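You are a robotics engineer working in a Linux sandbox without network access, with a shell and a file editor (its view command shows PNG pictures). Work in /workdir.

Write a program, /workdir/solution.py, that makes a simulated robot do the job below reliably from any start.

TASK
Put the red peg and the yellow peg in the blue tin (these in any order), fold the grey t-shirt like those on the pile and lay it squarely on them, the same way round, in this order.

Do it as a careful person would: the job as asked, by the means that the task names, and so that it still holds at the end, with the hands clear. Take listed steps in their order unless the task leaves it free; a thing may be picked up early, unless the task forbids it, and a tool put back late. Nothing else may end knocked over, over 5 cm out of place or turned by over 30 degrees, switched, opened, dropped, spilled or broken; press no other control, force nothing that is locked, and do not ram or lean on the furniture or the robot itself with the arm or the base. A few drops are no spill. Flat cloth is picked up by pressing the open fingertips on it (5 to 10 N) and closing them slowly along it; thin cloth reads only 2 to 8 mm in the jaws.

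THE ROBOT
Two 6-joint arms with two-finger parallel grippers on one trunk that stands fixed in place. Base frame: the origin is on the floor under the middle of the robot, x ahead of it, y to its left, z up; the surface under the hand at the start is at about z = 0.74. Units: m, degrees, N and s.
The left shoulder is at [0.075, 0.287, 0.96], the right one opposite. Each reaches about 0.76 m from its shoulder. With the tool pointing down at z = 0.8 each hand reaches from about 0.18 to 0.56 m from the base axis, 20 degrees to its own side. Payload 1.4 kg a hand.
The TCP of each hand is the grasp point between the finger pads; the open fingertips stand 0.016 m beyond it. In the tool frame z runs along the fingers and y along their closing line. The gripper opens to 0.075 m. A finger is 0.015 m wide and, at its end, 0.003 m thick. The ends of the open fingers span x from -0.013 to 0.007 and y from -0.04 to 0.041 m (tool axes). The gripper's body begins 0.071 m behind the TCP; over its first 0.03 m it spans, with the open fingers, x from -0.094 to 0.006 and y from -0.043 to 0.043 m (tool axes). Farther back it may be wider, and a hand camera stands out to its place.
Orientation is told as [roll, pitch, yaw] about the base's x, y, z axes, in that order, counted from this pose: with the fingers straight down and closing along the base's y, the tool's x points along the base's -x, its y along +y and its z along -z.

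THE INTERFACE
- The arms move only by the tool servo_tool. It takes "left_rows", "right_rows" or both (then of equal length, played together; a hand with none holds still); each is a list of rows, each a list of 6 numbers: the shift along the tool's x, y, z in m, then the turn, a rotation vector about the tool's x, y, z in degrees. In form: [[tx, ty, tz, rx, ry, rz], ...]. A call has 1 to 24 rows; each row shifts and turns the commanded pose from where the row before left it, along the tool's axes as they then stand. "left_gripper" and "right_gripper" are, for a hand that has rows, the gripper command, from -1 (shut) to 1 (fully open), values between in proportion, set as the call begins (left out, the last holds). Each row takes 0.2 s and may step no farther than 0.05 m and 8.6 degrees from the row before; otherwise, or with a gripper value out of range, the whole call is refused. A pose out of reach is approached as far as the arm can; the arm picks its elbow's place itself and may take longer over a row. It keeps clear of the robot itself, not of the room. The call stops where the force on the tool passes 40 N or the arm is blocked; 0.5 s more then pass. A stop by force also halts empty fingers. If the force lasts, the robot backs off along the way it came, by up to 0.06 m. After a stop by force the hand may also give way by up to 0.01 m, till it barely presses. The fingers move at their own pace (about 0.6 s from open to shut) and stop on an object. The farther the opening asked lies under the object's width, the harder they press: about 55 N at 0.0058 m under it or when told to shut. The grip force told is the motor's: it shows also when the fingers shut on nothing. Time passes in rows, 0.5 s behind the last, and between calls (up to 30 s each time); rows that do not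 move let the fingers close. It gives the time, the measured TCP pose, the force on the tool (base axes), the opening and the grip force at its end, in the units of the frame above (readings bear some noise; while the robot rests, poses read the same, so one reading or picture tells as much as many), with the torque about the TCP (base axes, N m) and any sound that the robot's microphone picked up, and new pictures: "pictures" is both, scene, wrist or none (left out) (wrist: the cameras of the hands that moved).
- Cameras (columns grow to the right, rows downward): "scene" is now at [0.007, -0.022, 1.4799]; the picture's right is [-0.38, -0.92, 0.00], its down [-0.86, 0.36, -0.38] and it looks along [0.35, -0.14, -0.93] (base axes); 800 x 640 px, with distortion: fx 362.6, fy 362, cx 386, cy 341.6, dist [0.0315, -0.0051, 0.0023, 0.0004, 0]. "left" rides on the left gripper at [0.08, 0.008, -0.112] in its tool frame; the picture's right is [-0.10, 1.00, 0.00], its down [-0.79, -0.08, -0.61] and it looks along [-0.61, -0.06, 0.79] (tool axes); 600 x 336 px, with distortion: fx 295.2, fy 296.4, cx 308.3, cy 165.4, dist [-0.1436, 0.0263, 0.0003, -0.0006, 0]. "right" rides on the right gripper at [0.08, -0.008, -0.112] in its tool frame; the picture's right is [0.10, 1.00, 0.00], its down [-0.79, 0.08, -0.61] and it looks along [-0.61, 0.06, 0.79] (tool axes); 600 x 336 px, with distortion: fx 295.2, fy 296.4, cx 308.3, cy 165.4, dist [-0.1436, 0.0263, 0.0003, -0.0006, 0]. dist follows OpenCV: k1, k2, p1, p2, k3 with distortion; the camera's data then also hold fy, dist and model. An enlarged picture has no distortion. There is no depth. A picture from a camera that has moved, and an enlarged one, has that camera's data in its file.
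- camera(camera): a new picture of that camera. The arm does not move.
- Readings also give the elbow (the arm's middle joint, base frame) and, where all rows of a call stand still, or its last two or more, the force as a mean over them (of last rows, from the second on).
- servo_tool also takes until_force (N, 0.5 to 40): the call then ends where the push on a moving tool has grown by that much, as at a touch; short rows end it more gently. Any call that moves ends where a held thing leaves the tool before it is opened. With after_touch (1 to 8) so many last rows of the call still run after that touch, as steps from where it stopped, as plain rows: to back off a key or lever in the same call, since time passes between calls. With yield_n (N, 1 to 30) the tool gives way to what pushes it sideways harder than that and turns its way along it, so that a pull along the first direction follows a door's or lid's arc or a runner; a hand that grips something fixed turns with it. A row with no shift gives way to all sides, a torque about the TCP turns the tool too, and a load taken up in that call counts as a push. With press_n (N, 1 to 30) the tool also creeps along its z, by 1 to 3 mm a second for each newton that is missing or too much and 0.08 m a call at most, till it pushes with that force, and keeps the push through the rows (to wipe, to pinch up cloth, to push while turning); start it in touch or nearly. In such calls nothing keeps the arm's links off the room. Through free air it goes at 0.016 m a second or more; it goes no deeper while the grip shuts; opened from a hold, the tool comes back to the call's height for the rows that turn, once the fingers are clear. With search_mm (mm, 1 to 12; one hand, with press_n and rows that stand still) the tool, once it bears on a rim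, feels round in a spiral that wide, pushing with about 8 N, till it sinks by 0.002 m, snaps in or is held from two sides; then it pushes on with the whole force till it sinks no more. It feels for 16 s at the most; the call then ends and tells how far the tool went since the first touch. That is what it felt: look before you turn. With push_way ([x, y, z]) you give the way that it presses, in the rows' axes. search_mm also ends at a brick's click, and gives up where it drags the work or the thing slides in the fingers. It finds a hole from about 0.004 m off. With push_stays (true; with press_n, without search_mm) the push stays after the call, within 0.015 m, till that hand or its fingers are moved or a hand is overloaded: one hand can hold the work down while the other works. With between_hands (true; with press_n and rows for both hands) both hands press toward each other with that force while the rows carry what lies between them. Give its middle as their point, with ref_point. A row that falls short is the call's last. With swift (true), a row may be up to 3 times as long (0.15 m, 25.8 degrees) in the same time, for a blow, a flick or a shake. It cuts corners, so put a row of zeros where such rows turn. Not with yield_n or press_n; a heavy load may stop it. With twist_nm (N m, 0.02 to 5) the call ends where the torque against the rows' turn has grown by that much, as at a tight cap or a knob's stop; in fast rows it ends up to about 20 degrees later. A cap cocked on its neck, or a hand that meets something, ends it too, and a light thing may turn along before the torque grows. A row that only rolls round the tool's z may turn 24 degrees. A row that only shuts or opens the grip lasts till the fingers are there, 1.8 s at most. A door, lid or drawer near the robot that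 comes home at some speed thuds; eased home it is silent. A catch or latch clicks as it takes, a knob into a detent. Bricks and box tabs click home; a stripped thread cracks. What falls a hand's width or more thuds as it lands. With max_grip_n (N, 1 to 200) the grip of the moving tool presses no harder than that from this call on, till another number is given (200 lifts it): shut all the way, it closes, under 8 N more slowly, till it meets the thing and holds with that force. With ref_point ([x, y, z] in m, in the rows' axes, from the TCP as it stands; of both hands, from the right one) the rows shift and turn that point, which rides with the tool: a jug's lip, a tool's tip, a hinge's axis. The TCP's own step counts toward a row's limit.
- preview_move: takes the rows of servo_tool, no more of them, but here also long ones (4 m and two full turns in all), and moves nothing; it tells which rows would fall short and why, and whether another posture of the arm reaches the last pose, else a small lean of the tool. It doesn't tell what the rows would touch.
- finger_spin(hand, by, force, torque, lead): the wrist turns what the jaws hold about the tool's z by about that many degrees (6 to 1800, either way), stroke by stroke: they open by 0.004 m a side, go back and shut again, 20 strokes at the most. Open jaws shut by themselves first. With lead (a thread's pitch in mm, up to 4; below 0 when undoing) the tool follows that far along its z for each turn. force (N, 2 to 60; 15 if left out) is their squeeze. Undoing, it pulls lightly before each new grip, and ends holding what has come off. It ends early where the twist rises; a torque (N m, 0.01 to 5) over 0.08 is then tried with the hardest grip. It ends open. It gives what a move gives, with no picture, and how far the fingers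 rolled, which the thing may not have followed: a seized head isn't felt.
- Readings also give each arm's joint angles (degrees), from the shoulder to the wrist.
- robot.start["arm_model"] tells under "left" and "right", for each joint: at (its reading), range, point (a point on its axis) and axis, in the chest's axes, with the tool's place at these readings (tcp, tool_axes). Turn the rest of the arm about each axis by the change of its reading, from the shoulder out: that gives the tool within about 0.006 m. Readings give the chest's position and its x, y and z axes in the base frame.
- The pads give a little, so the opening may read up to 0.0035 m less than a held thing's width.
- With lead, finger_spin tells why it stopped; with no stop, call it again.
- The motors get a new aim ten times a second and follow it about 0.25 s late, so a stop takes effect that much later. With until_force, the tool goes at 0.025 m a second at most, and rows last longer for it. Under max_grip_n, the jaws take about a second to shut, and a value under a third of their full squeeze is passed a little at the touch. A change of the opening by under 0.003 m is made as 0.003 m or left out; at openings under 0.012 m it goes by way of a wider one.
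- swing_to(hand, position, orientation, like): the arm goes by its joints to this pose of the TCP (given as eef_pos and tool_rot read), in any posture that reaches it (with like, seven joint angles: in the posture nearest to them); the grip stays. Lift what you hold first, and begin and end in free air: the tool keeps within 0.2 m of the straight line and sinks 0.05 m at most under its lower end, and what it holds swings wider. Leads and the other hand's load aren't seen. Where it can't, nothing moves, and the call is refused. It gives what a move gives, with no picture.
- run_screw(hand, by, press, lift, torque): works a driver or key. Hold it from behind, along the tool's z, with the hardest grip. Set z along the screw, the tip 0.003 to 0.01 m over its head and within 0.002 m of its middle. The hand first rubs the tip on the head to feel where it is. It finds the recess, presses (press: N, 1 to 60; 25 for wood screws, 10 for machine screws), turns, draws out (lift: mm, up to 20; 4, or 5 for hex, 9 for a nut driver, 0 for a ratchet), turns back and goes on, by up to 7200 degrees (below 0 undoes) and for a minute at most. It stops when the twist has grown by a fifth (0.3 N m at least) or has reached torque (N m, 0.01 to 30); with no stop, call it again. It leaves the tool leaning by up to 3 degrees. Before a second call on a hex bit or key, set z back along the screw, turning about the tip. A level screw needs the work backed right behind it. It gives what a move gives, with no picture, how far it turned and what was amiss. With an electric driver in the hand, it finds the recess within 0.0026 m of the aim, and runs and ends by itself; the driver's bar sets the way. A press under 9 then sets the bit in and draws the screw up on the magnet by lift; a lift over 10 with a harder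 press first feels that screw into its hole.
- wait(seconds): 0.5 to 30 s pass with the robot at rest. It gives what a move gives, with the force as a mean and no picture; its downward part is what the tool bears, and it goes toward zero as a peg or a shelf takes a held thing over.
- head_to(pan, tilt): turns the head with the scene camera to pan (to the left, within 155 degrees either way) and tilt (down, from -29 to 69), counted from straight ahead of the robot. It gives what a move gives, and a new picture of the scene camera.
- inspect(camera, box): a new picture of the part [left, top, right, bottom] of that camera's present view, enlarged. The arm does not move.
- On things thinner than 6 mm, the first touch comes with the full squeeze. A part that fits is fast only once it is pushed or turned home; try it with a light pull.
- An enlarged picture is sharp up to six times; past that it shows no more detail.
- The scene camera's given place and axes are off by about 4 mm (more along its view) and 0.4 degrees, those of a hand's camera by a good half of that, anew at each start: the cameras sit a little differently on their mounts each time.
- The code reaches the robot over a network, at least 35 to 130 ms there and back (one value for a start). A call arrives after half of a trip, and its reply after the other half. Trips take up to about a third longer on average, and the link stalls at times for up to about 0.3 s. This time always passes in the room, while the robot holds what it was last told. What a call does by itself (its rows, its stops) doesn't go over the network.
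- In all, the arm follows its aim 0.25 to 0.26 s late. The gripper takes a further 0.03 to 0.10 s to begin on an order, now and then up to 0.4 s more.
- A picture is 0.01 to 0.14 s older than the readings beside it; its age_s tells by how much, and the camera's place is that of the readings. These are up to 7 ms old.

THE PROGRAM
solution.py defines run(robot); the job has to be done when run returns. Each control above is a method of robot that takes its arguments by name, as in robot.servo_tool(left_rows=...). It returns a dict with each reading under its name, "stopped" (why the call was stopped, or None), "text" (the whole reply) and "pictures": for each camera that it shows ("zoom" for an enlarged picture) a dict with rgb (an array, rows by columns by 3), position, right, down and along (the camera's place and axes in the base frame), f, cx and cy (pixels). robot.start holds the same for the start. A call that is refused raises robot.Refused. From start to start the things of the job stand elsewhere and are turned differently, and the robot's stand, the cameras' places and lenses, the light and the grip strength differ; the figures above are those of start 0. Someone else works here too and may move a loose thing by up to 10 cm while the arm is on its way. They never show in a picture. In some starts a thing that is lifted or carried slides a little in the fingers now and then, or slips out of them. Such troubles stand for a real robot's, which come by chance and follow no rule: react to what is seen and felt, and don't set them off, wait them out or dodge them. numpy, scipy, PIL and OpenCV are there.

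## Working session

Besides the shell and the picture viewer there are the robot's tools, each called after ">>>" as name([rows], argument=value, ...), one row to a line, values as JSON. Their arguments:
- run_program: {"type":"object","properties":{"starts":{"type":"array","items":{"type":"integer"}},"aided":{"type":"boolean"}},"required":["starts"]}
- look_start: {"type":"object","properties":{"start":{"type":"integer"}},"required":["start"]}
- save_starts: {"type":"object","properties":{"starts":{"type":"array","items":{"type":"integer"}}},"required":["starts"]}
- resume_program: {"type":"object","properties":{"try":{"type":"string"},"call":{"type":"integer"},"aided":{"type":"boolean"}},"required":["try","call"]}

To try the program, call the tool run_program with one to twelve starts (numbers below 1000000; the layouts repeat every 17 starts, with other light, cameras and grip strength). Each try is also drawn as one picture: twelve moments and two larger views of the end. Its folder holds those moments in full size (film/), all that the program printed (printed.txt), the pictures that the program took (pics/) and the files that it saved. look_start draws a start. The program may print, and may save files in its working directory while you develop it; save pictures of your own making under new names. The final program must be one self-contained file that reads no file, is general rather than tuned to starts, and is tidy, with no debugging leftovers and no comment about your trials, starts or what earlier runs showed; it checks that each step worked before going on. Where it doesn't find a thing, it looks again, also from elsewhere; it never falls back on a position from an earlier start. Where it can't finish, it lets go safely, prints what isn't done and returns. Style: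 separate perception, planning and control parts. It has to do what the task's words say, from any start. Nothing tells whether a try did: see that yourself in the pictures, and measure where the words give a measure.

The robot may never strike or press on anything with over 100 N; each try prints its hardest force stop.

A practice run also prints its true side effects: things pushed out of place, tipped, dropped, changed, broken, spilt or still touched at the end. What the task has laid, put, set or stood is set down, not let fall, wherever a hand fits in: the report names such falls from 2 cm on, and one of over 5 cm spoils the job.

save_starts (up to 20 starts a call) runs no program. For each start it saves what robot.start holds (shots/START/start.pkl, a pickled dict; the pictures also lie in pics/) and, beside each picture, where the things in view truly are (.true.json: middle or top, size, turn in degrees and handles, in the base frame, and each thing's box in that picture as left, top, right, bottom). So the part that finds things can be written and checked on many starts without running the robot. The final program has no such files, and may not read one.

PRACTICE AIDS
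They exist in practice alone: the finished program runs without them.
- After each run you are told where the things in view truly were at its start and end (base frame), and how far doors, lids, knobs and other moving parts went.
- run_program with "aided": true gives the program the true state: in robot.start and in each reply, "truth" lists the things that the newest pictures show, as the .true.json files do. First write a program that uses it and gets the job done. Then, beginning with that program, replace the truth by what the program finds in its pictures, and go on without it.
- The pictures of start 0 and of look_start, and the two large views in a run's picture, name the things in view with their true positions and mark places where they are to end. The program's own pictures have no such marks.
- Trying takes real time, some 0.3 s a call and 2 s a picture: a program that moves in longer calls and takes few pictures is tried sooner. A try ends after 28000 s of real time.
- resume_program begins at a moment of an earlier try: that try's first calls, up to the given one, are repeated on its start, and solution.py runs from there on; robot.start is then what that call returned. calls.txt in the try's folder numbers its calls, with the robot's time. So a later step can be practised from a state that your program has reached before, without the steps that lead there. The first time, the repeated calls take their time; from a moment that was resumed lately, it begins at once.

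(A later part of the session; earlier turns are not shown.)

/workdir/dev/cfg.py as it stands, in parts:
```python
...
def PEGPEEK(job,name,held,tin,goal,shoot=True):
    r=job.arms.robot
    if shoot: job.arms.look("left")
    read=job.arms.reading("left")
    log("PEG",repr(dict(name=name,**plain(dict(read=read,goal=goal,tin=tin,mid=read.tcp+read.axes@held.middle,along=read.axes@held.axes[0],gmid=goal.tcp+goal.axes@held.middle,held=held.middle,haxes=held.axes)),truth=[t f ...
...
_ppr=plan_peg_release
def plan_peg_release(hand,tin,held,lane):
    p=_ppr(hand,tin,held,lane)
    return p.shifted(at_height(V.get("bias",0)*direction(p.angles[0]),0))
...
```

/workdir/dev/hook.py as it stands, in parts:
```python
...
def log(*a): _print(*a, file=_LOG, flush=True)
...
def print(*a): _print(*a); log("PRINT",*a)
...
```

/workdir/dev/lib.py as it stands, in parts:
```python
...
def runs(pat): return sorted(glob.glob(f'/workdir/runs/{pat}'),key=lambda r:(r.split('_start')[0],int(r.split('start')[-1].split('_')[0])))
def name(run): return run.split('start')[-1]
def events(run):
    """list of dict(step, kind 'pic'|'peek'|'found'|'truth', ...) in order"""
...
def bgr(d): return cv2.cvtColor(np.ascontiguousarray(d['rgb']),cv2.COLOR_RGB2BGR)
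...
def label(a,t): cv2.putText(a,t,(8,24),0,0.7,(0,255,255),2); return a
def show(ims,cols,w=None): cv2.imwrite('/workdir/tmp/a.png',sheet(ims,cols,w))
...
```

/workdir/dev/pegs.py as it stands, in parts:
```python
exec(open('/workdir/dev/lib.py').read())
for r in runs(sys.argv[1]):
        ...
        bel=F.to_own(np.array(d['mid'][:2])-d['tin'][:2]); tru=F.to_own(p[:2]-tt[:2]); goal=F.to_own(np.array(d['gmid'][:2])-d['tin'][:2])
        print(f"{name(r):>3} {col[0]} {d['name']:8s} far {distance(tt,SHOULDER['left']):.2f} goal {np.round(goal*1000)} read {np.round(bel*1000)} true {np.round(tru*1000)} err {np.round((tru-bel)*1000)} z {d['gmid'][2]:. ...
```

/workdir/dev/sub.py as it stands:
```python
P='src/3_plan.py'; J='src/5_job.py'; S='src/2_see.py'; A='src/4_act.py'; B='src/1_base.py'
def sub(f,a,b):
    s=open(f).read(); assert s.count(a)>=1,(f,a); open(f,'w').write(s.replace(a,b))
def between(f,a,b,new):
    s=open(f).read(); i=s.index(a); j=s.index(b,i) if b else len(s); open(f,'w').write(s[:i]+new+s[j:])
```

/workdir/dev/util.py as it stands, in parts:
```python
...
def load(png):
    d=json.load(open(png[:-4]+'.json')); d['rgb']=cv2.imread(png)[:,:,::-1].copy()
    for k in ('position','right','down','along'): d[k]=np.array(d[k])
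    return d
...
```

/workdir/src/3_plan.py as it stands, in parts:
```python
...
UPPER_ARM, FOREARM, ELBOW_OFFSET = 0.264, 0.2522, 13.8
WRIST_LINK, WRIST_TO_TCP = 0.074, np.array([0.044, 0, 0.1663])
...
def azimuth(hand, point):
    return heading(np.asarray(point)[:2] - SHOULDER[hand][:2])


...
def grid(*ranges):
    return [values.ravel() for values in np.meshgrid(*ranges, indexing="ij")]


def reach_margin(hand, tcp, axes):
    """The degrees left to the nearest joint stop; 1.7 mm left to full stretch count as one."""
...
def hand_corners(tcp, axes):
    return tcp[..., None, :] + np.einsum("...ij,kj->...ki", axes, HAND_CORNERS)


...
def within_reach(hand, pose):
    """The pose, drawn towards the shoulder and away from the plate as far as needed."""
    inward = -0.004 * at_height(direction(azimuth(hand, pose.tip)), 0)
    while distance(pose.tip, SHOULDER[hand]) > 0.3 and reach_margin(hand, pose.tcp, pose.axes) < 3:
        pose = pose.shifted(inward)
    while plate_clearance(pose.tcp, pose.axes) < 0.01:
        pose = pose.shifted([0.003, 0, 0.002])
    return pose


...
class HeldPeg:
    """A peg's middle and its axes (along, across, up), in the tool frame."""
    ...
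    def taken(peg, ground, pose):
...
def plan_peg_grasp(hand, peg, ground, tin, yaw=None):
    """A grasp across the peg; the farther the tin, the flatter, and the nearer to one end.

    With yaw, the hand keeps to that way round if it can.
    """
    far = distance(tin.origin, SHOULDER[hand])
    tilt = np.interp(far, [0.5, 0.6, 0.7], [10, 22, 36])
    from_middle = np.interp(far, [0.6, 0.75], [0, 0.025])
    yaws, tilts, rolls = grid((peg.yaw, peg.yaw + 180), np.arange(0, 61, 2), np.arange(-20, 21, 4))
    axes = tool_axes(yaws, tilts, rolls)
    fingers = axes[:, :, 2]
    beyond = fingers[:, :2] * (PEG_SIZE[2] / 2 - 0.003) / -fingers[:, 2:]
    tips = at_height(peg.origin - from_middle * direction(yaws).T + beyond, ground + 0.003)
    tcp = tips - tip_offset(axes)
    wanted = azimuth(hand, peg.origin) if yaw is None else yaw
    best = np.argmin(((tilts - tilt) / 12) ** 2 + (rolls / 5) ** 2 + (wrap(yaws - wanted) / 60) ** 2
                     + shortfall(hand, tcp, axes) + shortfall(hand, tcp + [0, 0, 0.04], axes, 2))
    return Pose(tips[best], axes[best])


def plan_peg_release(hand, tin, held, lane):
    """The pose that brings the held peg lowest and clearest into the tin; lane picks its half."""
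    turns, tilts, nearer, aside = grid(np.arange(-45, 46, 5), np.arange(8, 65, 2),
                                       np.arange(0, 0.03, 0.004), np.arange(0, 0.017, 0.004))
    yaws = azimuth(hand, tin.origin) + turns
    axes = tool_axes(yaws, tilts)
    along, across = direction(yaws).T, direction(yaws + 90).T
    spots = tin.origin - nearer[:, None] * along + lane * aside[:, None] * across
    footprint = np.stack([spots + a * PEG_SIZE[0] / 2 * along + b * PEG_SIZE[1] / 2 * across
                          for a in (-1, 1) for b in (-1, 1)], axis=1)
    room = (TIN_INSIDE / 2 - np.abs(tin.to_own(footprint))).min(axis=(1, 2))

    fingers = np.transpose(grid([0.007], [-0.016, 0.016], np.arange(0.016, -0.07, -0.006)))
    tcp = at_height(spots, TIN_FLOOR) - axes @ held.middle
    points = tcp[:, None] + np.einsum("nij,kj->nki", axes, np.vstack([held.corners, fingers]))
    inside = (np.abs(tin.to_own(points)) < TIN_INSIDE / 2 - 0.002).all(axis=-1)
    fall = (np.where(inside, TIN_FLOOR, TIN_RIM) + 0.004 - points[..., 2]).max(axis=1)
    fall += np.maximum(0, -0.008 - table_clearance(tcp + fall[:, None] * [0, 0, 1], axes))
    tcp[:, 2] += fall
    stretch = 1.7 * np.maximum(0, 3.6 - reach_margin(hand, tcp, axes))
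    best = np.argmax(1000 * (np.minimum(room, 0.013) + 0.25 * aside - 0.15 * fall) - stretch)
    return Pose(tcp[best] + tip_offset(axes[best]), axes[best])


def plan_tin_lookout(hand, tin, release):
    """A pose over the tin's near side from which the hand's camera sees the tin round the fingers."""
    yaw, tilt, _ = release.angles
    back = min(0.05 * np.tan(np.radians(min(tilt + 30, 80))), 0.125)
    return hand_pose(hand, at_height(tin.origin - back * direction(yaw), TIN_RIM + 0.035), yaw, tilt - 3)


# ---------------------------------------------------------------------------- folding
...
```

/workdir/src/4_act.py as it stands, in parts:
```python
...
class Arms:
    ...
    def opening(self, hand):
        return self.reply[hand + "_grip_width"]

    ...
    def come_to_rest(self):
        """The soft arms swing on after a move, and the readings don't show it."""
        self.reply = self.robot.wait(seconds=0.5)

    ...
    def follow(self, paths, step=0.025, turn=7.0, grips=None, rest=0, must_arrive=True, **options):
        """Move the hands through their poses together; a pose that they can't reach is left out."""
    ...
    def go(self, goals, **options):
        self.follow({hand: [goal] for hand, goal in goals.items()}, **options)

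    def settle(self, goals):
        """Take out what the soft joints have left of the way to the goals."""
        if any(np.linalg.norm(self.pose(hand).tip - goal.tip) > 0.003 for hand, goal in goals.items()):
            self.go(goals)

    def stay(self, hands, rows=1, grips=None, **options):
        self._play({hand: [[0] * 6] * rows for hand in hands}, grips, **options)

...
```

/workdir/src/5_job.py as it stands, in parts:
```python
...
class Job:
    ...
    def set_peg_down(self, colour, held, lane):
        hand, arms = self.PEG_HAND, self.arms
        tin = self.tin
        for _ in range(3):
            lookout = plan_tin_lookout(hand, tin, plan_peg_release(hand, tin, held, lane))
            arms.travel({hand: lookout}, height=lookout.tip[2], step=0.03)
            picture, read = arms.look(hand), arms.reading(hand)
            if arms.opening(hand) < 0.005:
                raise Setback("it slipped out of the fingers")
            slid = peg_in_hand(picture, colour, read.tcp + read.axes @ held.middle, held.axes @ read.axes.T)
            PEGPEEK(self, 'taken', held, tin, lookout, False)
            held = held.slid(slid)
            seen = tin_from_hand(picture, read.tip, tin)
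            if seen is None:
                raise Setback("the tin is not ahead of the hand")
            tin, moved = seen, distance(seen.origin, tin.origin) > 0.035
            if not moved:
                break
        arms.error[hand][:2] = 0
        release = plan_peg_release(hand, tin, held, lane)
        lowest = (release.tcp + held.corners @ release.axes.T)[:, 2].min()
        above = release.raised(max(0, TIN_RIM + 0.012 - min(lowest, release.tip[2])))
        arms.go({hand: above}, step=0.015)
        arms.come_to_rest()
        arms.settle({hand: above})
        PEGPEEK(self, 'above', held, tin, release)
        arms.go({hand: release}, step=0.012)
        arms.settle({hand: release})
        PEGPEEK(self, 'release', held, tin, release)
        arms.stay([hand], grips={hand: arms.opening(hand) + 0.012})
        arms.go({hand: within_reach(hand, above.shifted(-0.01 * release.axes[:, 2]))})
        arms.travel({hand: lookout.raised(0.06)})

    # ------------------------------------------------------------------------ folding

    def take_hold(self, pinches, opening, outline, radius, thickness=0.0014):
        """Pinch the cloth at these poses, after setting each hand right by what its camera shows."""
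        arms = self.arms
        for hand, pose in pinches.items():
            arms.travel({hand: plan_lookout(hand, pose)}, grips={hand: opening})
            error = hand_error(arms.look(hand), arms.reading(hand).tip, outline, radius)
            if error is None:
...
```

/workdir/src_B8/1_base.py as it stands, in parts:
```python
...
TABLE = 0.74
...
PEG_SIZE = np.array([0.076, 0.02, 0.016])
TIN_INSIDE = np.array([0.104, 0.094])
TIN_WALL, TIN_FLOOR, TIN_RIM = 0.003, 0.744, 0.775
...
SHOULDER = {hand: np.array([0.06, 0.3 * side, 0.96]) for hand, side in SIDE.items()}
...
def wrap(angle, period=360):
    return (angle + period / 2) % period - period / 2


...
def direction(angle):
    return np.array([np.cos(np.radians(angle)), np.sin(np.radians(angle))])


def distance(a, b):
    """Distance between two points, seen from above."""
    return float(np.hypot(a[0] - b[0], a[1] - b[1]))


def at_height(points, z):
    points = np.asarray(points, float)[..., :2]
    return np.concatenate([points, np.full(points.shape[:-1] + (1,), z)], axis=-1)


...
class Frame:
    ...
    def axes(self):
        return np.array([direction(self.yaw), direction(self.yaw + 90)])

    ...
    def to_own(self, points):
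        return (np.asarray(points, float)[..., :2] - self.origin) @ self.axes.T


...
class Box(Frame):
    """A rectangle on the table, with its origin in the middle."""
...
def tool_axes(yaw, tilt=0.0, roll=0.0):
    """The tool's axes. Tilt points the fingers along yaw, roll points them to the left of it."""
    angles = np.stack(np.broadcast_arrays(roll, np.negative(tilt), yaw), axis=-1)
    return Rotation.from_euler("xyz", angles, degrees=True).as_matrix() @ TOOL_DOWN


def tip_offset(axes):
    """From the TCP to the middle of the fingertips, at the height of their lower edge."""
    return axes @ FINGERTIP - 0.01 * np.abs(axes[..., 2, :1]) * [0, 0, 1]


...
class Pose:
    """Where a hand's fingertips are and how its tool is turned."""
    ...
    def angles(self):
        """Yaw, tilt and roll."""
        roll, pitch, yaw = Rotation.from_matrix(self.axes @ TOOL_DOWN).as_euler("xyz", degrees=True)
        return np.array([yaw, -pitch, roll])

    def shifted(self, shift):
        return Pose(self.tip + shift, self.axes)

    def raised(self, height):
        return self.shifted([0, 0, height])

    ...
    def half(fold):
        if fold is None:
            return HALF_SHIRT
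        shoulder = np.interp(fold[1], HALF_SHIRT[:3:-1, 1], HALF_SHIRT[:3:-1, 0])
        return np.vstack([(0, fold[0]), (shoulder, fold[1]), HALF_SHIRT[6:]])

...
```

```bash
cd /workdir && python dev/pegs.py '053_start*' | grep -v taken | cut -c1-150; grep -v "^PEG\|camer\| T \|inspe" runs/053_start16/log.txt | sed -n 12,75p | cut -c1-150
```

```text
  1 r above    far 0.56 goal [ 0. 16.] read [-0. 18.] true [-6. 13.] err [-6. -5.] z 0.757 0.804 0.800 tilt 20 pegpitch 1 T 2 yawerr 6 vs tin 0 
  1 r release  far 0.56 goal [-0. 16.] read [ 4. 17.] true [ 4. 14.] err [-0. -3.] z 0.757 0.770 0.766 tilt 21 pegpitch 2 T 3 yawerr 6 vs tin -1 
  1 y above    far 0.56 goal [ -0. -16.] read [ -1. -15.] true [ -3. -17.] err [-2. -2.] z 0.757 0.805 0.799 tilt 18 pegpitch 2 T 2 yawerr 5 vs tin -1
  1 y release  far 0.56 goal [  0. -16.] read [ -0. -16.] true [ -1. -17.] err [-1. -1.] z 0.757 0.761 0.754 tilt 18 pegpitch 2 T 1 yawerr 5 vs tin -2
  2 r above    far 0.71 goal [ 0. 16.] read [ 2. 16.] true [ 2. 20.] err [-0.  3.] z 0.764 0.815 0.801 tilt 49 pegpitch 12 T 8 yawerr -2 vs tin 1 
  2 r release  far 0.71 goal [-0. 16.] read [ 2. 16.] true [ 3. 20.] err [1. 4.] z 0.764 0.774 0.761 tilt 48 pegpitch 12 T 7 yawerr -1 vs tin 2 
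  2 y above    far 0.71 goal [  0. -16.] read [ -2. -15.] true [-7. -9.] err [-4.  6.] z 0.765 0.806 0.792 tilt 49 pegpitch 13 T 10 yawerr -2 vs tin 0
  2 y release  far 0.71 goal [  0. -16.] read [  0. -16.] true [ -3. -11.] err [-4.  5.] z 0.765 0.772 0.759 tilt 50 pegpitch 14 T 11 yawerr -3 vs tin
  3 r above    far 0.60 goal [ 0. 16.] read [-1. 16.] true [-1. 19.] err [-1.  3.] z 0.760 0.809 0.804 tilt 28 pegpitch 6 T 6 yawerr -1 vs tin 3 
  3 r release  far 0.60 goal [ 0. 16.] read [ 4. 16.] true [ 5. 19.] err [1. 3.] z 0.760 0.771 0.766 tilt 28 pegpitch 6 T 6 yawerr -1 vs tin 3 
  3 y above    far 0.59 goal [  0. -16.] read [ -2. -16.] true [-1. -9.] err [1. 7.] z 0.760 0.807 0.801 tilt 28 pegpitch 5 T 5 yawerr -1 vs tin 3 
  3 y release  far 0.59 goal [  0. -16.] read [  0. -16.] true [ 4. -9.] err [4. 7.] z 0.760 0.769 0.764 tilt 28 pegpitch 6 T 5 yawerr -1 vs tin 3 
  4 r above    far 0.58 goal [26. 15.] read [-1. 10.] true [3. 7.] err [ 4. -3.] z 0.760 0.811 0.810 tilt 23 pegpitch 5 T 4 yawerr 1 vs tin 0 
  4 y above    far 0.58 goal [ -0. -16.] read [ -0. -16.] true [  6. -18.] err [ 6. -2.] z 0.760 0.807 0.803 tilt 24 pegpitch 6 T 7 yawerr 1 vs tin -1
  4 y release  far 0.58 goal [  0. -16.] read [  2. -16.] true [  7. -17.] err [ 5. -1.] z 0.760 0.770 0.765 tilt 24 pegpitch 6 T 7 yawerr 1 vs tin -2
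  6 r above    far 0.60 goal [-24.  16.] read [-24.  18.] true [-24.  20.] err [-0.  2.] z 0.761 0.810 0.802 tilt 30 pegpitch 8 T 7 yawerr 0 vs tin 0 
  6 r release  far 0.60 goal [-24.  16.] read [-21.  16.] true [-21.  19.] err [0. 2.] z 0.761 0.772 0.772 tilt 31 pegpitch 9 T 19 yawerr -1 vs tin -3
  6 y above    far 0.59 goal [  0. -16.] read [-13.  -6.] true [-14.  -1.] err [-0.  5.] z 0.762 0.787 0.779 tilt 29 pegpitch 7 T 8 yawerr -0 vs tin -
  6 y release  far 0.59 goal [  0. -16.] read [-12. -13.] true [-9. -6.] err [3. 6.] z 0.762 0.763 0.756 tilt 29 pegpitch 7 T 7 yawerr 1 vs tin -2 
  8 r above    far 0.75 goal [-12.   8.] read [-17.   9.] true [-18.   1.] err [-1. -8.] z 0.788 0.815 0.802 tilt 62 pegpitch 26 T 27 yawerr 4 vs tin 
  8 r release  far 0.75 goal [-12.   8.] read [-10.   9.] true [-11.  -0.] err [-1. -9.] z 0.788 0.807 0.796 tilt 65 pegpitch 28 T 29 yawerr 3 vs tin 
  8 y above    far 0.75 goal [-8. -4.] read [-11.  -4.] true [-11. -12.] err [-1. -7.] z 0.788 0.817 0.802 tilt 63 pegpitch 27 T 27 yawerr 4 vs tin -4
  8 y release  far 0.75 goal [-8. -4.] read [-8. -4.] true [ -8. -13.] err [ 0. -9.] z 0.788 0.801 0.788 tilt 64 pegpitch 28 T 28 yawerr 4 vs tin 44 
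  9 r above    far 0.63 goal [-22.  16.] read [-21.  17.] true [-19.  17.] err [2. 0.] z 0.761 0.810 0.806 tilt 34 pegpitch 7 T 6 yawerr 2 vs tin 1 
  9 r release  far 0.63 goal [-22.  16.] read [-17.  16.] true [-16.  15.] err [ 1. -0.] z 0.761 0.771 0.771 tilt 35 pegpitch 9 T 18 yawerr -1 vs tin 
  9 y above    far 0.63 goal [ -0. -16.] read [ -1. -16.] true [  5. -14.] err [6. 2.] z 0.762 0.809 0.802 tilt 36 pegpitch 10 T 7 yawerr 1 vs tin 0 
  9 y release  far 0.63 goal [  0. -16.] read [  2. -15.] true [  7. -13.] err [6. 3.] z 0.762 0.773 0.766 tilt 36 pegpitch 10 T 7 yawerr 2 vs tin 0 
 11 r above    far 0.68 goal [-0. 16.] read [-3. 17.] true [ 4. 26.] err [7. 9.] z 0.765 0.806 0.809 tilt 47 pegpitch 13 T 15 yawerr -3 vs tin -2 
 11 r release  far 0.68 goal [ 0. 16.] read [ 0. 14.] true [ 8. 24.] err [ 8. 10.] z 0.765 0.774 0.777 tilt 48 pegpitch 15 T 16 yawerr -3 vs tin -2 
 11 y above    far 0.68 goal [ -0. -16.] read [  1. -16.] true [ 15. -10.] err [14.  6.] z 0.768 0.819 0.821 tilt 54 pegpitch 20 T 21 yawerr -5 vs tin
 11 y release  far 0.68 goal [  0. -16.] read [  1. -16.] true [ 15. -10.] err [14.  6.] z 0.768 0.779 0.780 tilt 54 pegpitch 20 T 21 yawerr -5 vs tin
 15 y above    far 0.64 goal [ -0. -16.] read [ -2. -15.] true [  1. -13.] err [3. 2.] z 0.762 0.811 0.800 tilt 40 pegpitch 9 T 9 yawerr 3 vs tin 0 
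 15 y release  far 0.64 goal [ -0. -16.] read [  2. -16.] true [  8. -15.] err [6. 2.] z 0.762 0.773 0.764 tilt 40 pegpitch 10 T 10 yawerr 2 vs tin -1
 16 r above    far 0.55 goal [-0. 16.] read [-13.  25.] true [-11.  22.] err [ 3. -4.] z 0.758 0.800 0.797 tilt 19 pegpitch 1 T 23 yawerr -0 vs tin 0 
 16 r release  far 0.56 goal [ 0. 16.] read [ 7. 12.] true [14.  5.] err [ 7. -7.] z 0.758 0.776 0.774 tilt 24 pegpitch 6 T 18 yawerr -1 vs tin 0 
 16 y above    far 0.54 goal [ -0. -16.] read [ -2. -14.] true [ 0. -6.] err [2. 8.] z 0.760 0.804 0.796 tilt 22 pegpitch 5 T 5 yawerr 0 vs tin 5 
 16 y release  far 0.55 goal [ -0. -16.] read [ 13. -24.] true [ 16. -19.] err [3. 5.] z 0.760 0.785 0.778 tilt 26 pegpitch 9 T 8 yawerr -0 vs tin 1 
 19 r above    far 0.70 goal [24. 16.] read [ 2. 17.] true [-7. 21.] err [-9.  4.] z 0.764 0.801 0.783 tilt 46 pegpitch 10 T 5 yawerr -1 vs tin 0 
 19 r release  far 0.70 goal [24. 16.] read [ 8. 17.] true [-0. 20.] err [-8.  3.] z 0.764 0.807 0.790 tilt 48 pegpitch 12 T 7 yawerr -1 vs tin 0 
 19 y above    far 0.70 goal [  0. -16.] read [ -2. -15.] true [-8. -6.] err [-6.  8.] z 0.765 0.806 0.792 tilt 49 pegpitch 13 T 10 yawerr -3 vs tin -
 19 y release  far 0.70 goal [ -0. -16.] read [  2. -16.] true [-3. -8.] err [-5.  9.] z 0.765 0.776 0.764 tilt 51 pegpitch 14 T 11 yawerr -3 vs tin -
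 22 r above    far 0.53 goal [ 0. 16.] read [ 0. 16.] true [-18.  14.] err [-18.  -2.] z 0.756 0.802 0.797 tilt 14 pegpitch 0 T 35 yawerr -2 vs tin 1 
 22 r release  far 0.53 goal [-0. 16.] read [-6. 17.] true [-22.  15.] err [-16.  -3.] z 0.756 0.768 0.769 tilt 13 pegpitch -1 T 28 yawerr -1 vs tin 1
 22 y above    far 0.53 goal [ -0. -16.] read [  1. -16.] true [ -3. -13.] err [-5.  2.] z 0.756 0.802 0.797 tilt 14 pegpitch -0 T 3 yawerr 0 vs tin 3
 22 y release  far 0.53 goal [ -0. -16.] read [  4. -17.] true [  1. -15.] err [-3.  2.] z 0.756 0.766 0.761 tilt 15 pegpitch 1 T 2 yawerr 0 vs tin 3 
 12   15.0 servo l2 [0.305 0.041 0.746] [-102.   18.    0.] F[1. 0. 5.] w40.0 g0 P 
 13   15.7 servo l1 [0.305 0.041 0.747] [-101.   18.    0.] F[ 1. -1.  0.] w40.0 g0 
      d l[ 0. -0. -3.]
 14   16.7 servo l1 [0.305 0.041 0.747] [-101.   18.    0.] F[ 0.  1. -0.] w16.2 g56 
 15   21.4 servo l20 [0.556 0.15  0.82 ] [16. 15. -1.] F[-6.  1. -1.] w16.2 g57 
      d l[-0.  1. -0.]
 16   22.5 wait 
   > peg_in_hand: -0.007704581749596817
   > tin_from_hand: Box([0.6165 0.1634],18.6,[0.104 0.094])
 18   24.3 servo l5 [0.636 0.178 0.81 ] [18. 24. -2.] F[ 0. -1.  6.] w16.2 g57 
      d l[13. -4.  6.]
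 19   25.3 wait 
 20   26.1 servo l1 [0.606 0.187 0.792] [15. 18.  2.] F[ 2. -1. -0.] w16.2 g57 
      d l[-17.   5. -11.]
 21   27.1 wait 
 23   28.3 servo l3 [0.618 0.184 0.765] [16. 21.  1.] F[ 4. -1.  1.] w16.2 g57 
      d l[-5.  2.  1.]
 24   29.3 servo l1 [0.628 0.181 0.767] [16. 23. -0.] F[ 2. -2. -1.] w16.2 g57 
      d l[ 5. -1.  2.]
 25   30.3 wait 
 27   31.3 servo l1 [0.628 0.181 0.766] [16. 23. -1.] F[2. 0. 0.] w28.1 g0 
 28   32.3 servo l2 [0.624 0.18  0.814] [16. 23. -1.] F[-5.  2. -0.] w28.1 g0 
      d l[ 5. -1.  1.]
 29   34.5 servo l11 [0.579 0.181 0.816] [14. 15.  4.] F[-1.  0.  0.] w28.1 g0 stopped in row 6 (left hand): the force on the tool passed its limit at
      d l[ 23.  32. -65.]
PRINT While trying to put the red peg in the tin: a move was stopped (stopped in row 6 (left hand): the force on the tool passed its limit at 40 N (th
 30   35.2 servo l1 [0.575 0.182 0.811] [14. 13.  4.] F[ 5. -3. -0.] w40.3 g0 
 31   36.6 servo l4 [0.572 0.184 0.877] [15. 19.  1.] F[ 4. -1.  0.] w40.3 g0 
      d l[-3.  1. -2.]
 32   40.7 servo l18 [0.256 0.424 0.979] [20. 12. -1.] F[2. 0. 1.] w40.3 g0 
      d l[ 6.  4. -6.]
== 1 put the yellow peg in the tin; after call 34; tin=Box([0.5947 0.1703],15.1,[0.104 0.094]) shirt=None bundle=None pile=None
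 39   45.5 servo l18 [0.416 0.07  0.796] [-96.  16.  -1.] F[-1.  0.  0.] w40.3 g0 
      d l[-8. -1.  4.]
 40   46.6 wait 
 42   47.8 servo l3 [0.433 0.057 0.767] [-96.  16.  -0.] F[-2.  3.  1.] w40.3 g0 
      d l[-0.  0. -1.]
 43   49.2 servo l4 [0.434 0.055 0.747] [-96.  17.   0.] F[-0.  1.  1.] w40.3 g0 P 
      d l[ 1. -2. -4.]
 44   50.1 servo l2 [0.434 0.055 0.745] [-96.  17.   0.] F[-0.  0.  3.] w40.0 g0 P 
 45   50.9 servo l1 [0.434 0.054 0.746] [-96.  16.   0.] F[ 0. -1. -0.] w40.0 g0 
      d l[ 0. -0. -3.]
 46   51.8 servo l1 [0.434 0.054 0.746] [-96.  16.   0.] F[-0.  1.  1.] w16.2 g57 
 47   56.5 servo l20 [0.542 0.154 0.819] [16. 15. -0.] F[-5.  1. -1.] w16.2 g57 
      d l[ 0. -0.  2.]
 48   57.6 wait 
   > peg_in_hand: -0.005826840765350741
   > tin_from_hand: Box([0.6013 0.1704],17.2,[0.104 0.094])
 50   59.4 servo l5 [0.623 0.156 0.803] [18. 23. -2.] F[-2.  2.  1.] w16.2 g57 
      d l[ 8. -2.  2.]
 51   60.4 wait 
 52   61.5 wait 
 54   62.7 servo l3 [0.607 0.163 0.755] [16. 20.  2.] F[ 5. -1. -2.] w16.2 g57 
      d l[-9.  5. -6.]
 55   63.4 servo l1 [0.62  0.158 0.767] [17. 23. -0.] F[ 5. -2. -0.] w16.2 g57 
      d l[ 5. -0.  5.]
 56   64.5 wait 
 58   65.5 servo l1 [0.624 0.157 0.77 ] [17. 24. -1.] F[ 2. -0.  1.] w28.1 g0 
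 59   66.6 servo l2 [0.617 0.156 0.811] [16. 23. -1.] F[-4.  2. -2.] w28.1 g0 
      d l[ 5. -1.  1.]
 60   69.3 servo l11 [0.537 0.157 0.875] [16. 14.  1.] F[ 4. -1. -0.] w28.1 g0 
      d l[-5.  2. -2.]
 61   73.6 servo l18 [0.251 0.417 0.981] [21. 10. -0.] F[1. 2. 0.] w28.1 g0 
      d l[ 1. -3. -4.]
```

```bash
cd /workdir && cat > tmp/v.py <<'E'
exec(open('/workdir/dev/lib.py').read())
def span_left(hand,p):
    wrist = p.tcp - p.axes @ WRIST_TO_TCP - SHOULDER[hand]; radius=np.linalg.norm(wrist[:2]); outward=at_height(wrist[:2]/radius,0)
    f=p.axes[:,2]; pitch=np.arctan2(-(f@outward),-f[2])
    return 1000*(UPPER_ARM+FOREARM-np.hypot(radius+WRIST_LINK*np.sin(pitch)-0.02,wrist[2]+WRIST_LINK*np.cos(pitch)))
for r in runs('051_start*'):
    P=[eval(l[4:]) for l in open(r+'/log.txt') if l.startswith("PEG")]
    o=[]
    for d in P:
        p=Pose(np.array(d['read'][:3]),tool_axes(*d['read'][3:])); T=[t for t in d['truth'] if 'peg' in t['name'] and 'centre' in t]
        t=min(T,key=lambda t:np.linalg.norm(np.array(t['centre'])-d['mid']))
        o.append(f"{d['name'][0]} {span_left('left',p):3.0f} dz{1000*(t['centre'][2]-d['mid'][2]):3.0f}")
    print(f'{name(r):>3}',' | '.join(o))
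print('tilt:',*[f'{t:5d}' for t in range(10,66,5)])
for far in (0.53,0.56,0.6,0.64,0.68,0.71,0.75):
    print(far,*[f"{span_left('left',Pose(at_height(SHOULDER['left'][:2]+[far,0],0.80),tool_axes(0,t))):5.0f}" for t in range(10,66,5)])
E
python tmp/v.py
```

```text
  1 t  45 dz -0 | a   4 dz -2 | r  10 dz -0 | t  43 dz -5 | a   6 dz -6 | r  11 dz -5
  2 t 106 dz-13 | a  16 dz-16 | r  16 dz-14 | t 104 dz-11 | a  15 dz-18 | r  15 dz-13
  3 t  72 dz -4 | a   4 dz-29 | r   9 dz  1 | t  71 dz -5 | a   7 dz-23 | r  10 dz -3
  5 t  36 dz -5 | a   7 dz-23 | r  13 dz -6 | t  43 dz -2 | a   6 dz-22 | r  11 dz -2
  7 t 106 dz  2 | a  10 dz  0 | r  15 dz  1 | t 107 dz  1 | a  10 dz -3 | r  14 dz -0
  8 t  88 dz-14 | a  13 dz-25 | r  12 dz-17 | t 103 dz-16 | a  12 dz-34 | r  13 dz-22
 10 t  62 dz  0 | a   9 dz  0 | r  18 dz  0 | t  47 dz -1 | a   6 dz  1 | r  14 dz  5
 11 t  81 dz  4 | a   9 dz  0 | r  14 dz  5 | t  99 dz -1 | a  15 dz  3 | r  14 dz  4
 12 t  68 dz -0 | a   5 dz 21 | r  12 dz -1 | t  55 dz -4 | a   9 dz -5 | r  13 dz -2
 13 t  82 dz -0 | a  12 dz -1 | r  15 dz -0 | t 103 dz  0 | a  12 dz -2 | r  15 dz  0
 16 t  25 dz -3 | a  10 dz-12 | r  16 dz  1 | t  48 dz -5 | a   4 dz-31 | r   8 dz -4
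 39 t  31 dz -4 | a  11 dz-14 | r  15 dz  3 | t  43 dz -2 | a  12 dz -7 | r  17 dz -6
tilt:    10    15    20    25    30    35    40    45    50    55    60    65
0.53     0    23    45    67    90   112   133   154   173   191   207   221
0.56   -29    -7    16    38    60    82   104   124   144   161   177   191
0.6   -69   -46   -24    -1    21    43    64    85   104   122   137   151
0.64  -108   -86   -63   -41   -18     3    25    45    64    82    97   111
0.68  -147  -125  -103   -80   -58   -36   -15     5    24    42    57    71
0.71  -177  -155  -132  -110   -88   -66   -45   -25    -6    12    28    41
0.75  -217  -194  -172  -149  -127  -105   -84   -64   -46   -28   -12     1
```

```bash
cd /workdir && for r in 051_start8 053_start8 050_start8; do grep -A14 "tin_from_hand" runs/$r/log.txt | grep -v "^PEG\|camer\| T \|inspe\|wait" | cut -c1-130 | grep -v "l1[0-9]"; echo; done; ls; ls *.md notes* 2>/dev/null; grep -rn "CAMERA_RADIUS" src_A*/3_plan.py | head -3
```

```text
   > tin_from_hand: Box([0.8081 0.1471],31.1,[0.104 0.094])
 17   25.6 servo l5 [0.78  0.157 0.805] [ 2. 65. -2.] F[-4.  2.  1.] w14.6 g59 
      d l[ 1.  5. -2.]
 19   26.6 servo l2 [0.775 0.153 0.788] [-3. 63.  1.] F[-5.  2. -1.] w14.6 g59 
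      d l[-4.  1. -3.]
 20   27.3 servo l1 [0.777 0.15  0.79 ] [-3. 63.  1.] F[-6.  0.  1.] w14.6 g58 
      d l[-2. -2. -1.]
 22   28.3 servo l1 [0.779 0.15  0.794] [-2. 64.  0.] F[-6.  1.  1.] w26.6 g0 
 23   29.1 servo l1 [0.766 0.152 0.803] [-3. 63.  1.] F[ 6. -1. -1.] w26.6 g0 
      d l[-3.  0. -8.]
--
   > tin_from_hand: Box([0.8056 0.1441],29.2,[0.104 0.094])
 42   55.8 servo l5 [0.786 0.152 0.813] [-15.  66.   0.] F[-4.  1. -0.] w15.0 g59 
      d l[7. 4. 7.]
 44   57.0 servo l3 [0.776 0.148 0.787] [-16.  63.  -1.] F[-6.  2.  1.] w15.0 g59 
      d l[-3. -0. -3.]
 45   57.7 servo l1 [0.774 0.148 0.78 ] [-17.  62.  -0.] F[ 4. -2. -0.] w15.0 g59 
      d l[-5.  0. -9.]
 47   58.5 servo l1 [0.775 0.148 0.782] [-17.  63.  -0.] F[-4. -0. -0.] w27.0 g0 
 48   59.5 servo l2 [0.769 0.151 0.805] [-17.  63.  -0.] F[ 6. -1. -1.] w27.0 g0 
      d l[-1.  0. -4.]

   > tin_from_hand: Box([0.7985 0.146 ],30.0,[0.104 0.094])
 21   29.2 servo l8 [0.793 0.152 0.825] [-1. 67. -1.] F[-4.  1.  1.] w14.8 g58 
      d l[ 9. -3. 11.]
 23   31.0 servo l1 [0.781 0.155 0.806] [-2. 63.  1.] F[ 6. -1. -1.] w14.8 g59 
      d l[-4.  1. -8.]
 26   33.0 servo l2 [0.785 0.155 0.796] [-1. 64. -0.] F[ 2. -1. -0.] w14.8 g59 
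      d l[0. 0. 5.]
 27   33.8 servo l1 [0.786 0.155 0.795] [-1. 65. -0.] F[-0.  0.  1.] w14.8 g59 
      d l[2. 1. 4.]
--
   > tin_from_hand: Box([0.7976 0.1464],29.3,[0.104 0.094])
 54   67.1 servo l9 [0.794 0.148 0.825] [-15.  67.  -1.] F[-4.  1.  1.] w14.8 g59 
      d l[ 7.  2. 11.]
 56   68.9 servo l1 [0.784 0.146 0.806] [-16.  63.  -0.] F[ 5. -1. -3.] w14.8 g58 
      d l[-2.  1. -8.]
 59   71.1 servo l2 [0.786 0.145 0.797] [-17.  64.   0.] F[2. 0. 0.] w14.8 g58 
      d l[-0. -1.  7.]
 60   72.0 servo l1 [0.786 0.145 0.789] [-17.  64.   0.] F[-5.  1.  1.] w14.8 g59 
      d l[-0. -1. -1.]

   > tin_from_hand: Box([0.8085 0.1467],31.1,[0.104 0.094])
 17   25.7 servo l5 [0.783 0.156 0.804] [-3. 65. -1.] F[-5.  1. -0.] w14.8 g59 
      d l[ 1.  6. -2.]
 18   26.7 servo l2 [0.781 0.15  0.792] [-7. 64. -0.] F[-1.  1.  2.] w14.8 g58 
      d l[-1. -0.  1.]
 19   27.6 servo l1 [0.781 0.148 0.792] [-8. 63.  0.] F[-6.  2.  1.] w26.8 g0 
 20   28.4 servo l1 [0.77  0.15  0.801] [-8. 62.  0.] F[ 5. -1. -1.] w26.8 g0 
      d l[ -3.  -1. -10.]
      d l[-1. -0. -2.]
      d l[-0. -1. -2.]
== 1 put the yellow peg in the tin; after call 24; tin=Box([0.7951 0.1591],33.4,[0.104 0.094]) shirt=None bundle=None pile=None
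--
   > tin_from_hand: Box([0.805  0.1447],29.2,[0.104 0.094])
 39   54.6 servo l5 [0.783 0.153 0.812] [-15.  66.   0.] F[-4.  1.  0.] w14.8 g59 
      d l[5. 4. 7.]
 40   55.6 servo l2 [0.779 0.148 0.789] [-17.  64.  -0.] F[-5.  0.  0.] w14.8 g59 
      d l[1. 0. 0.]
 41   56.5 servo l1 [0.778 0.148 0.789] [-17.  64.  -0.] F[ 1. -1. -1.] w27.0 g0 
 42   57.3 servo l1 [0.765 0.15  0.8  ] [-17.  63.  -0.] F[ 4.  0. -0.] w27.0 g0 
      d l[-4. -1. -8.]
      d l[-1. -2. -1.]
      d l[-0. -4. -3.]
== 2 fold the shirt's left side in; after call 46; tin=Box([0.7952 0.1592],33.3,[0.104 0.094]) shirt=None bundle=None pile=None

__pycache__
dev
pics
runs
shots
solution.py
src
src_A
src_A2
src_B
src_B2
src_B3
src_B4
src_B5
src_B6
src_B7
src_B8
start0
tmp
src_A/3_plan.py:11:HAND_CAMERA, CAMERA_RADIUS = np.array([0.08, 0, -0.112]), 0.035
src_A/3_plan.py:63:    camera = (tcp + axes @ HAND_CAMERA)[..., 2] - CAMERA_RADIUS
src_A2/3_plan.py:11:HAND_CAMERA, CAMERA_RADIUS = np.array([0.08, 0, -0.112]), 0.035
```

```bash
cd /workdir && cat > tmp/e.py <<'E'
exec(open('dev/sub.py').read())
between(P,"def plan_peg_release(","def plan_tin_lookout(",'''def plan_peg_release(hand, tin, held, lane):
    """The pose that brings the held peg lowest and clearest into the tin, and a pose over it.

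    Lane picks the tin's half. The arm keeps well short of full stretch, where it swings.
    """
    turns, tilts, nearer, aside = grid(np.arange(-45, 46, 5), np.arange(8, 65, 2),
                                       np.arange(0, 0.03, 0.004), np.arange(0, 0.017, 0.004))
    yaws = azimuth(hand, tin.origin) + turns
    axes = tool_axes(yaws, tilts)
    along, across = direction(yaws).T, direction(yaws + 90).T
    spots = tin.origin - nearer[:, None] * along + lane * aside[:, None] * across
    footprint = np.stack([spots + a * PEG_SIZE[0] / 2 * along + b * PEG_SIZE[1] / 2 * across
                          for a in (-1, 1) for b in (-1, 1)], axis=1)
    room = (TIN_INSIDE / 2 - np.abs(tin.to_own(footprint))).min(axis=(1, 2))

    fingers = np.transpose(grid([0.007], [-0.016, 0.016], np.arange(0.016, -0.07, -0.006)))
    tcp = at_height(spots, TIN_FLOOR) - axes @ held.middle
    points = tcp[:, None] + np.einsum("nij,kj->nki", axes, np.vstack([held.corners, fingers]))
    inside = (np.abs(tin.to_own(points)) < TIN_INSIDE / 2 - 0.002).all(axis=-1)
    fall = np.maximum((np.where(inside, TIN_FLOOR, TIN_RIM) + 0.004 - points[..., 2]).max(axis=1),
                      TABLE + 0.011 - hand_corners(tcp, axes)[..., 2].min(axis=-1))
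    rise = np.maximum(0, TIN_RIM + 0.014 - fall - points[..., 2].min(axis=1))
    tcp[:, 2] += fall
    margin = reach_margin(hand, tcp + rise[:, None] * [0, 0, 1], axes)
    best = np.argmax(1000 * (np.minimum(room, 0.013) + 0.25 * aside - 0.15 * fall)
                     - 1.5 * np.maximum(0, 6 - margin) - 0.2 * np.maximum(0, 18 - margin))
    pose, ahead = Pose(tcp[best] + tip_offset(axes[best]), axes[best]), at_height(along[best], 0)
    return pose.shifted(-0.004 * ahead), pose.shifted(0.001 * ahead).raised(rise[best])


''')
sub(P,'''    inward = -0.004 * at_height(direction(azimuth(hand, pose.tip)), 0)
    while distance(pose.tip, SHOULDER[hand]) > 0.3 and reach_margin(hand, pose.tcp, pose.axes) < 3:
        pose = pose.shifted(inward)
''','''    outward = at_height(direction(azimuth(hand, pose.tip)), 0)
    while distance(pose.tip, SHOULDER[hand]) > 0.3 and reach_margin(hand, pose.tcp + 0.01 * outward, pose.axes) < 3:
        pose = pose.shifted(-0.004 * outward)
''')
sub(J,"plan_tin_lookout(hand, tin, plan_peg_release(hand, tin, held, lane))","plan_tin_lookout(hand, tin, plan_peg_release(hand, tin, held, lane)[0])")
between(J,"        release = plan_peg_release(hand, tin, held, lane)\n","    # ------------------------------------------------------------------------ folding",'''        release, above = plan_peg_release(hand, tin, held, lane)
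        arms.go({hand: above}, step=0.015)
        arms.settle({hand: above}, at_rest=True)
        PEGPEEK(self, 'above', held, tin, release)
        arms.go({hand: release}, step=0.012)
        arms.settle({hand: release}, at_rest=True)
        PEGPEEK(self, 'release', held, tin, release)
        arms.stay([hand], grips={hand: arms.opening(hand) + 0.012})
        arms.follow({hand: [above.shifted(-0.012 * above.axes[:, 2]), lookout.raised(0.04)]}, step=0.015)

''')
sub(A,'''    def settle(self, goals):
        """Take out what the soft joints have left of the way to the goals."""
''','''    def settle(self, goals, at_rest=False):
        """Take out what the soft joints have left of the way to the goals."""
        if at_rest:
            self.come_to_rest()
''')
sub(P,"[0.5, 0.6, 0.7], [10, 22, 36]","[0.5, 0.6, 0.68], [14, 27, 36]")
E
python tmp/e.py
cat > tmp/v.py <<'E'
exec(open('/workdir/dev/lib.py').read())
import json,time
for s in range(17):
    f=glob.glob(f'shots/{s}/pics/*scene*.true.json') or glob.glob(f'shots/{s}/*scene*.true.json')
    d=json.load(open(f[0])); d=d if isinstance(d,list) else d.get('things',d); T={t['name']:t for t in d}
    tin=Box(np.array(T['peg tin']['top'][:2]),wrap(T['peg tin']['yaw']+90,180),TIN_INSIDE); o=[]
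    for c,lane in (('red',1),('yellow',-1)):
        peg=Box(np.array(T[c+' peg']['centre'][:2]),wrap(T[c+' peg']['yaw'],180),PEG_SIZE[:2])
        g=plan_peg_grasp('left',peg,TABLE,tin); h=HeldPeg.taken(peg,TABLE,g); rel,ab=plan_peg_release('left',tin,h,lane)
        mid=rel.tcp+rel.axes@h.middle; al=rel.axes@h.axes[0]
        o.append(f"g{g.angles[1]:3.0f} r{rel.angles[1]:3.0f} pitch{np.degrees(np.arcsin(al[2])):3.0f} mid {np.round(1000*tin.to_own(mid))} z{mid[2]:.3f} yaw{wrap(rel.angles[0]-tin.yaw,180):4.0f} left {reach_margin('left',ab.tcp,ab.axes)/0.6:3.0f}")
    print(f"{s:2d} {distance(tin.origin,SHOULDER['left']):.2f}",' | '.join(o))
E
python tmp/v.py
```

```text
 0 0.58 g 24 r 30 pitch  6 mid [-4. 16.] z0.760 yaw  -1 left  36 | g 24 r 30 pitch  6 mid [ -4. -16.] z0.760 yaw  -1 left  36
 1 0.56 g 22 r 26 pitch  4 mid [-4. 16.] z0.759 yaw  -1 left  34 | g 22 r 24 pitch  2 mid [ -4. -16.] z0.757 yaw  -1 left  29
 2 0.71 g 36 r 56 pitch 20 mid [-3. 16.] z0.769 yaw  -2 left  32 | g 36 r 56 pitch 20 mid [ -5. -16.] z0.769 yaw  -2 left  32
 3 0.60 g 26 r 32 pitch  6 mid [-4. 16.] z0.760 yaw  -1 left  30 | g 26 r 32 pitch  6 mid [ -4. -16.] z0.760 yaw  -1 left  33
 4 0.58 g 24 r 28 pitch  4 mid [-5. 16.] z0.759 yaw   2 left  35 | g 24 r 28 pitch  4 mid [ -3. -16.] z0.759 yaw   2 left  28
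 5 0.54 g -0 r 20 pitch 20 mid [-4. 16.] z0.769 yaw  -1 left  34 | g 20 r 20 pitch  0 mid [ -4. -16.] z0.756 yaw  -1 left  33
 6 0.60 g 26 r 34 pitch  8 mid [-4. 16.] z0.761 yaw  -1 left  34 | g 26 r 38 pitch 12 mid [ -4. -16.] z0.764 yaw  -1 left  34
 7 0.67 g 34 r 46 pitch 12 mid [-4. 16.] z0.764 yaw   1 left  28 | g 34 r 46 pitch 12 mid [ -4. -16.] z0.764 yaw   1 left  31
 8 0.75 g 36 r 64 pitch 28 mid [-4. 11.] z0.787 yaw -24 left   9 | g 36 r 62 pitch 26 mid [-9.  3.] z0.782 yaw -44 left  15
 9 0.63 g 30 r 38 pitch  8 mid [-4. 16.] z0.761 yaw  -1 left  30 | g 30 r 40 pitch 10 mid [ -4. -16.] z0.762 yaw  -1 left  28
10 0.58 g 12 r 30 pitch 18 mid [-4. 16.] z0.768 yaw   1 left  32 | g 24 r 28 pitch  4 mid [ -4. -16.] z0.759 yaw   1 left  31
11 0.68 g 36 r 52 pitch 16 mid [-4. 16.] z0.766 yaw  -0 left  32 | g 36 r 58 pitch 22 mid [ -4. -16.] z0.770 yaw  -0 left  33
12 0.62 g 16 r 38 pitch 22 mid [-4. 16.] z0.770 yaw   0 left  30 | g 28 r 36 pitch  8 mid [ -4. -16.] z0.761 yaw   0 left  32
13 0.65 g 22 r 42 pitch 20 mid [-4. 16.] z0.769 yaw  -0 left  28 | g 32 r 46 pitch 14 mid [ -4. -16.] z0.765 yaw  -0 left  34
14 0.58 g 24 r 28 pitch  4 mid [-4. 16.] z0.759 yaw  -1 left  32 | g 24 r 30 pitch  6 mid [ -4. -16.] z0.760 yaw  -1 left  28
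15 0.65 g 32 r 44 pitch 12 mid [-4. 16.] z0.764 yaw  -1 left  34 | g 32 r 44 pitch 12 mid [ -4. -16.] z0.764 yaw  -1 left  28
16 0.57 g 24 r 28 pitch  4 mid [-4. 16.] z0.759 yaw   1 left  34 | g 24 r 32 pitch  8 mid [ -4. -16.] z0.761 yaw   1 left  31
```

```bash
cd /workdir && cat > tmp/e.py <<'E'
exec(open('dev/sub.py').read())
sub(P,'''    best = np.argmax(1000 * (np.minimum(room, 0.013) + 0.25 * aside - 0.15 * fall)
''','''    best = np.argmax(1000 * (np.minimum(room, 0.013) + 0.25 * aside - 0.15 * fall - np.maximum(0, fall - 0.034))
''')
sub(P,"[0.6, 0.75], [0, 0.025]","[0.6, 0.75], [0, 0.027]")
E
python tmp/e.py; python tmp/v.py | sed -n '3p;9p;12p'; grep -n "lookout" src/3_plan.py; cat > tmp/w.py <<'E'
exec(open('/workdir/dev/lib.py').read())
ims=[]
for r in runs('050_start*'):
    es=[e for e in events(r) if e['cam']=='right' and e['step']=='7']
    for e in es[:1]: ims.append(label(bgr(load(e['file'])),name(r)+' '+' '.join(f for f in e['found'] if f.startswith('fit'))[4:].replace(' ','').replace('.',' ')))
show(ims,3,600)
E
python tmp/w.py
```

```text
 2 0.71 g 36 r 54 pitch 18 mid [-3. 16.] z0.767 yaw  -2 left  27 | g 36 r 54 pitch 18 mid [ -5. -16.] z0.770 yaw  -2 left  27
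 8 0.75 g 36 r 62 pitch 26 mid [-1.  6.] z0.783 yaw -34 left  10 | g 36 r 62 pitch 26 mid [-6.  5.] z0.783 yaw -39 left  16
11 0.68 g 36 r 52 pitch 16 mid [-4. 16.] z0.766 yaw  -0 left  33 | g 36 r 56 pitch 20 mid [ -4. -16.] z0.769 yaw  -0 left  28
206:def plan_tin_lookout(hand, tin, release):
266:def plan_lookout(hand, pinch, height=0.04):
```

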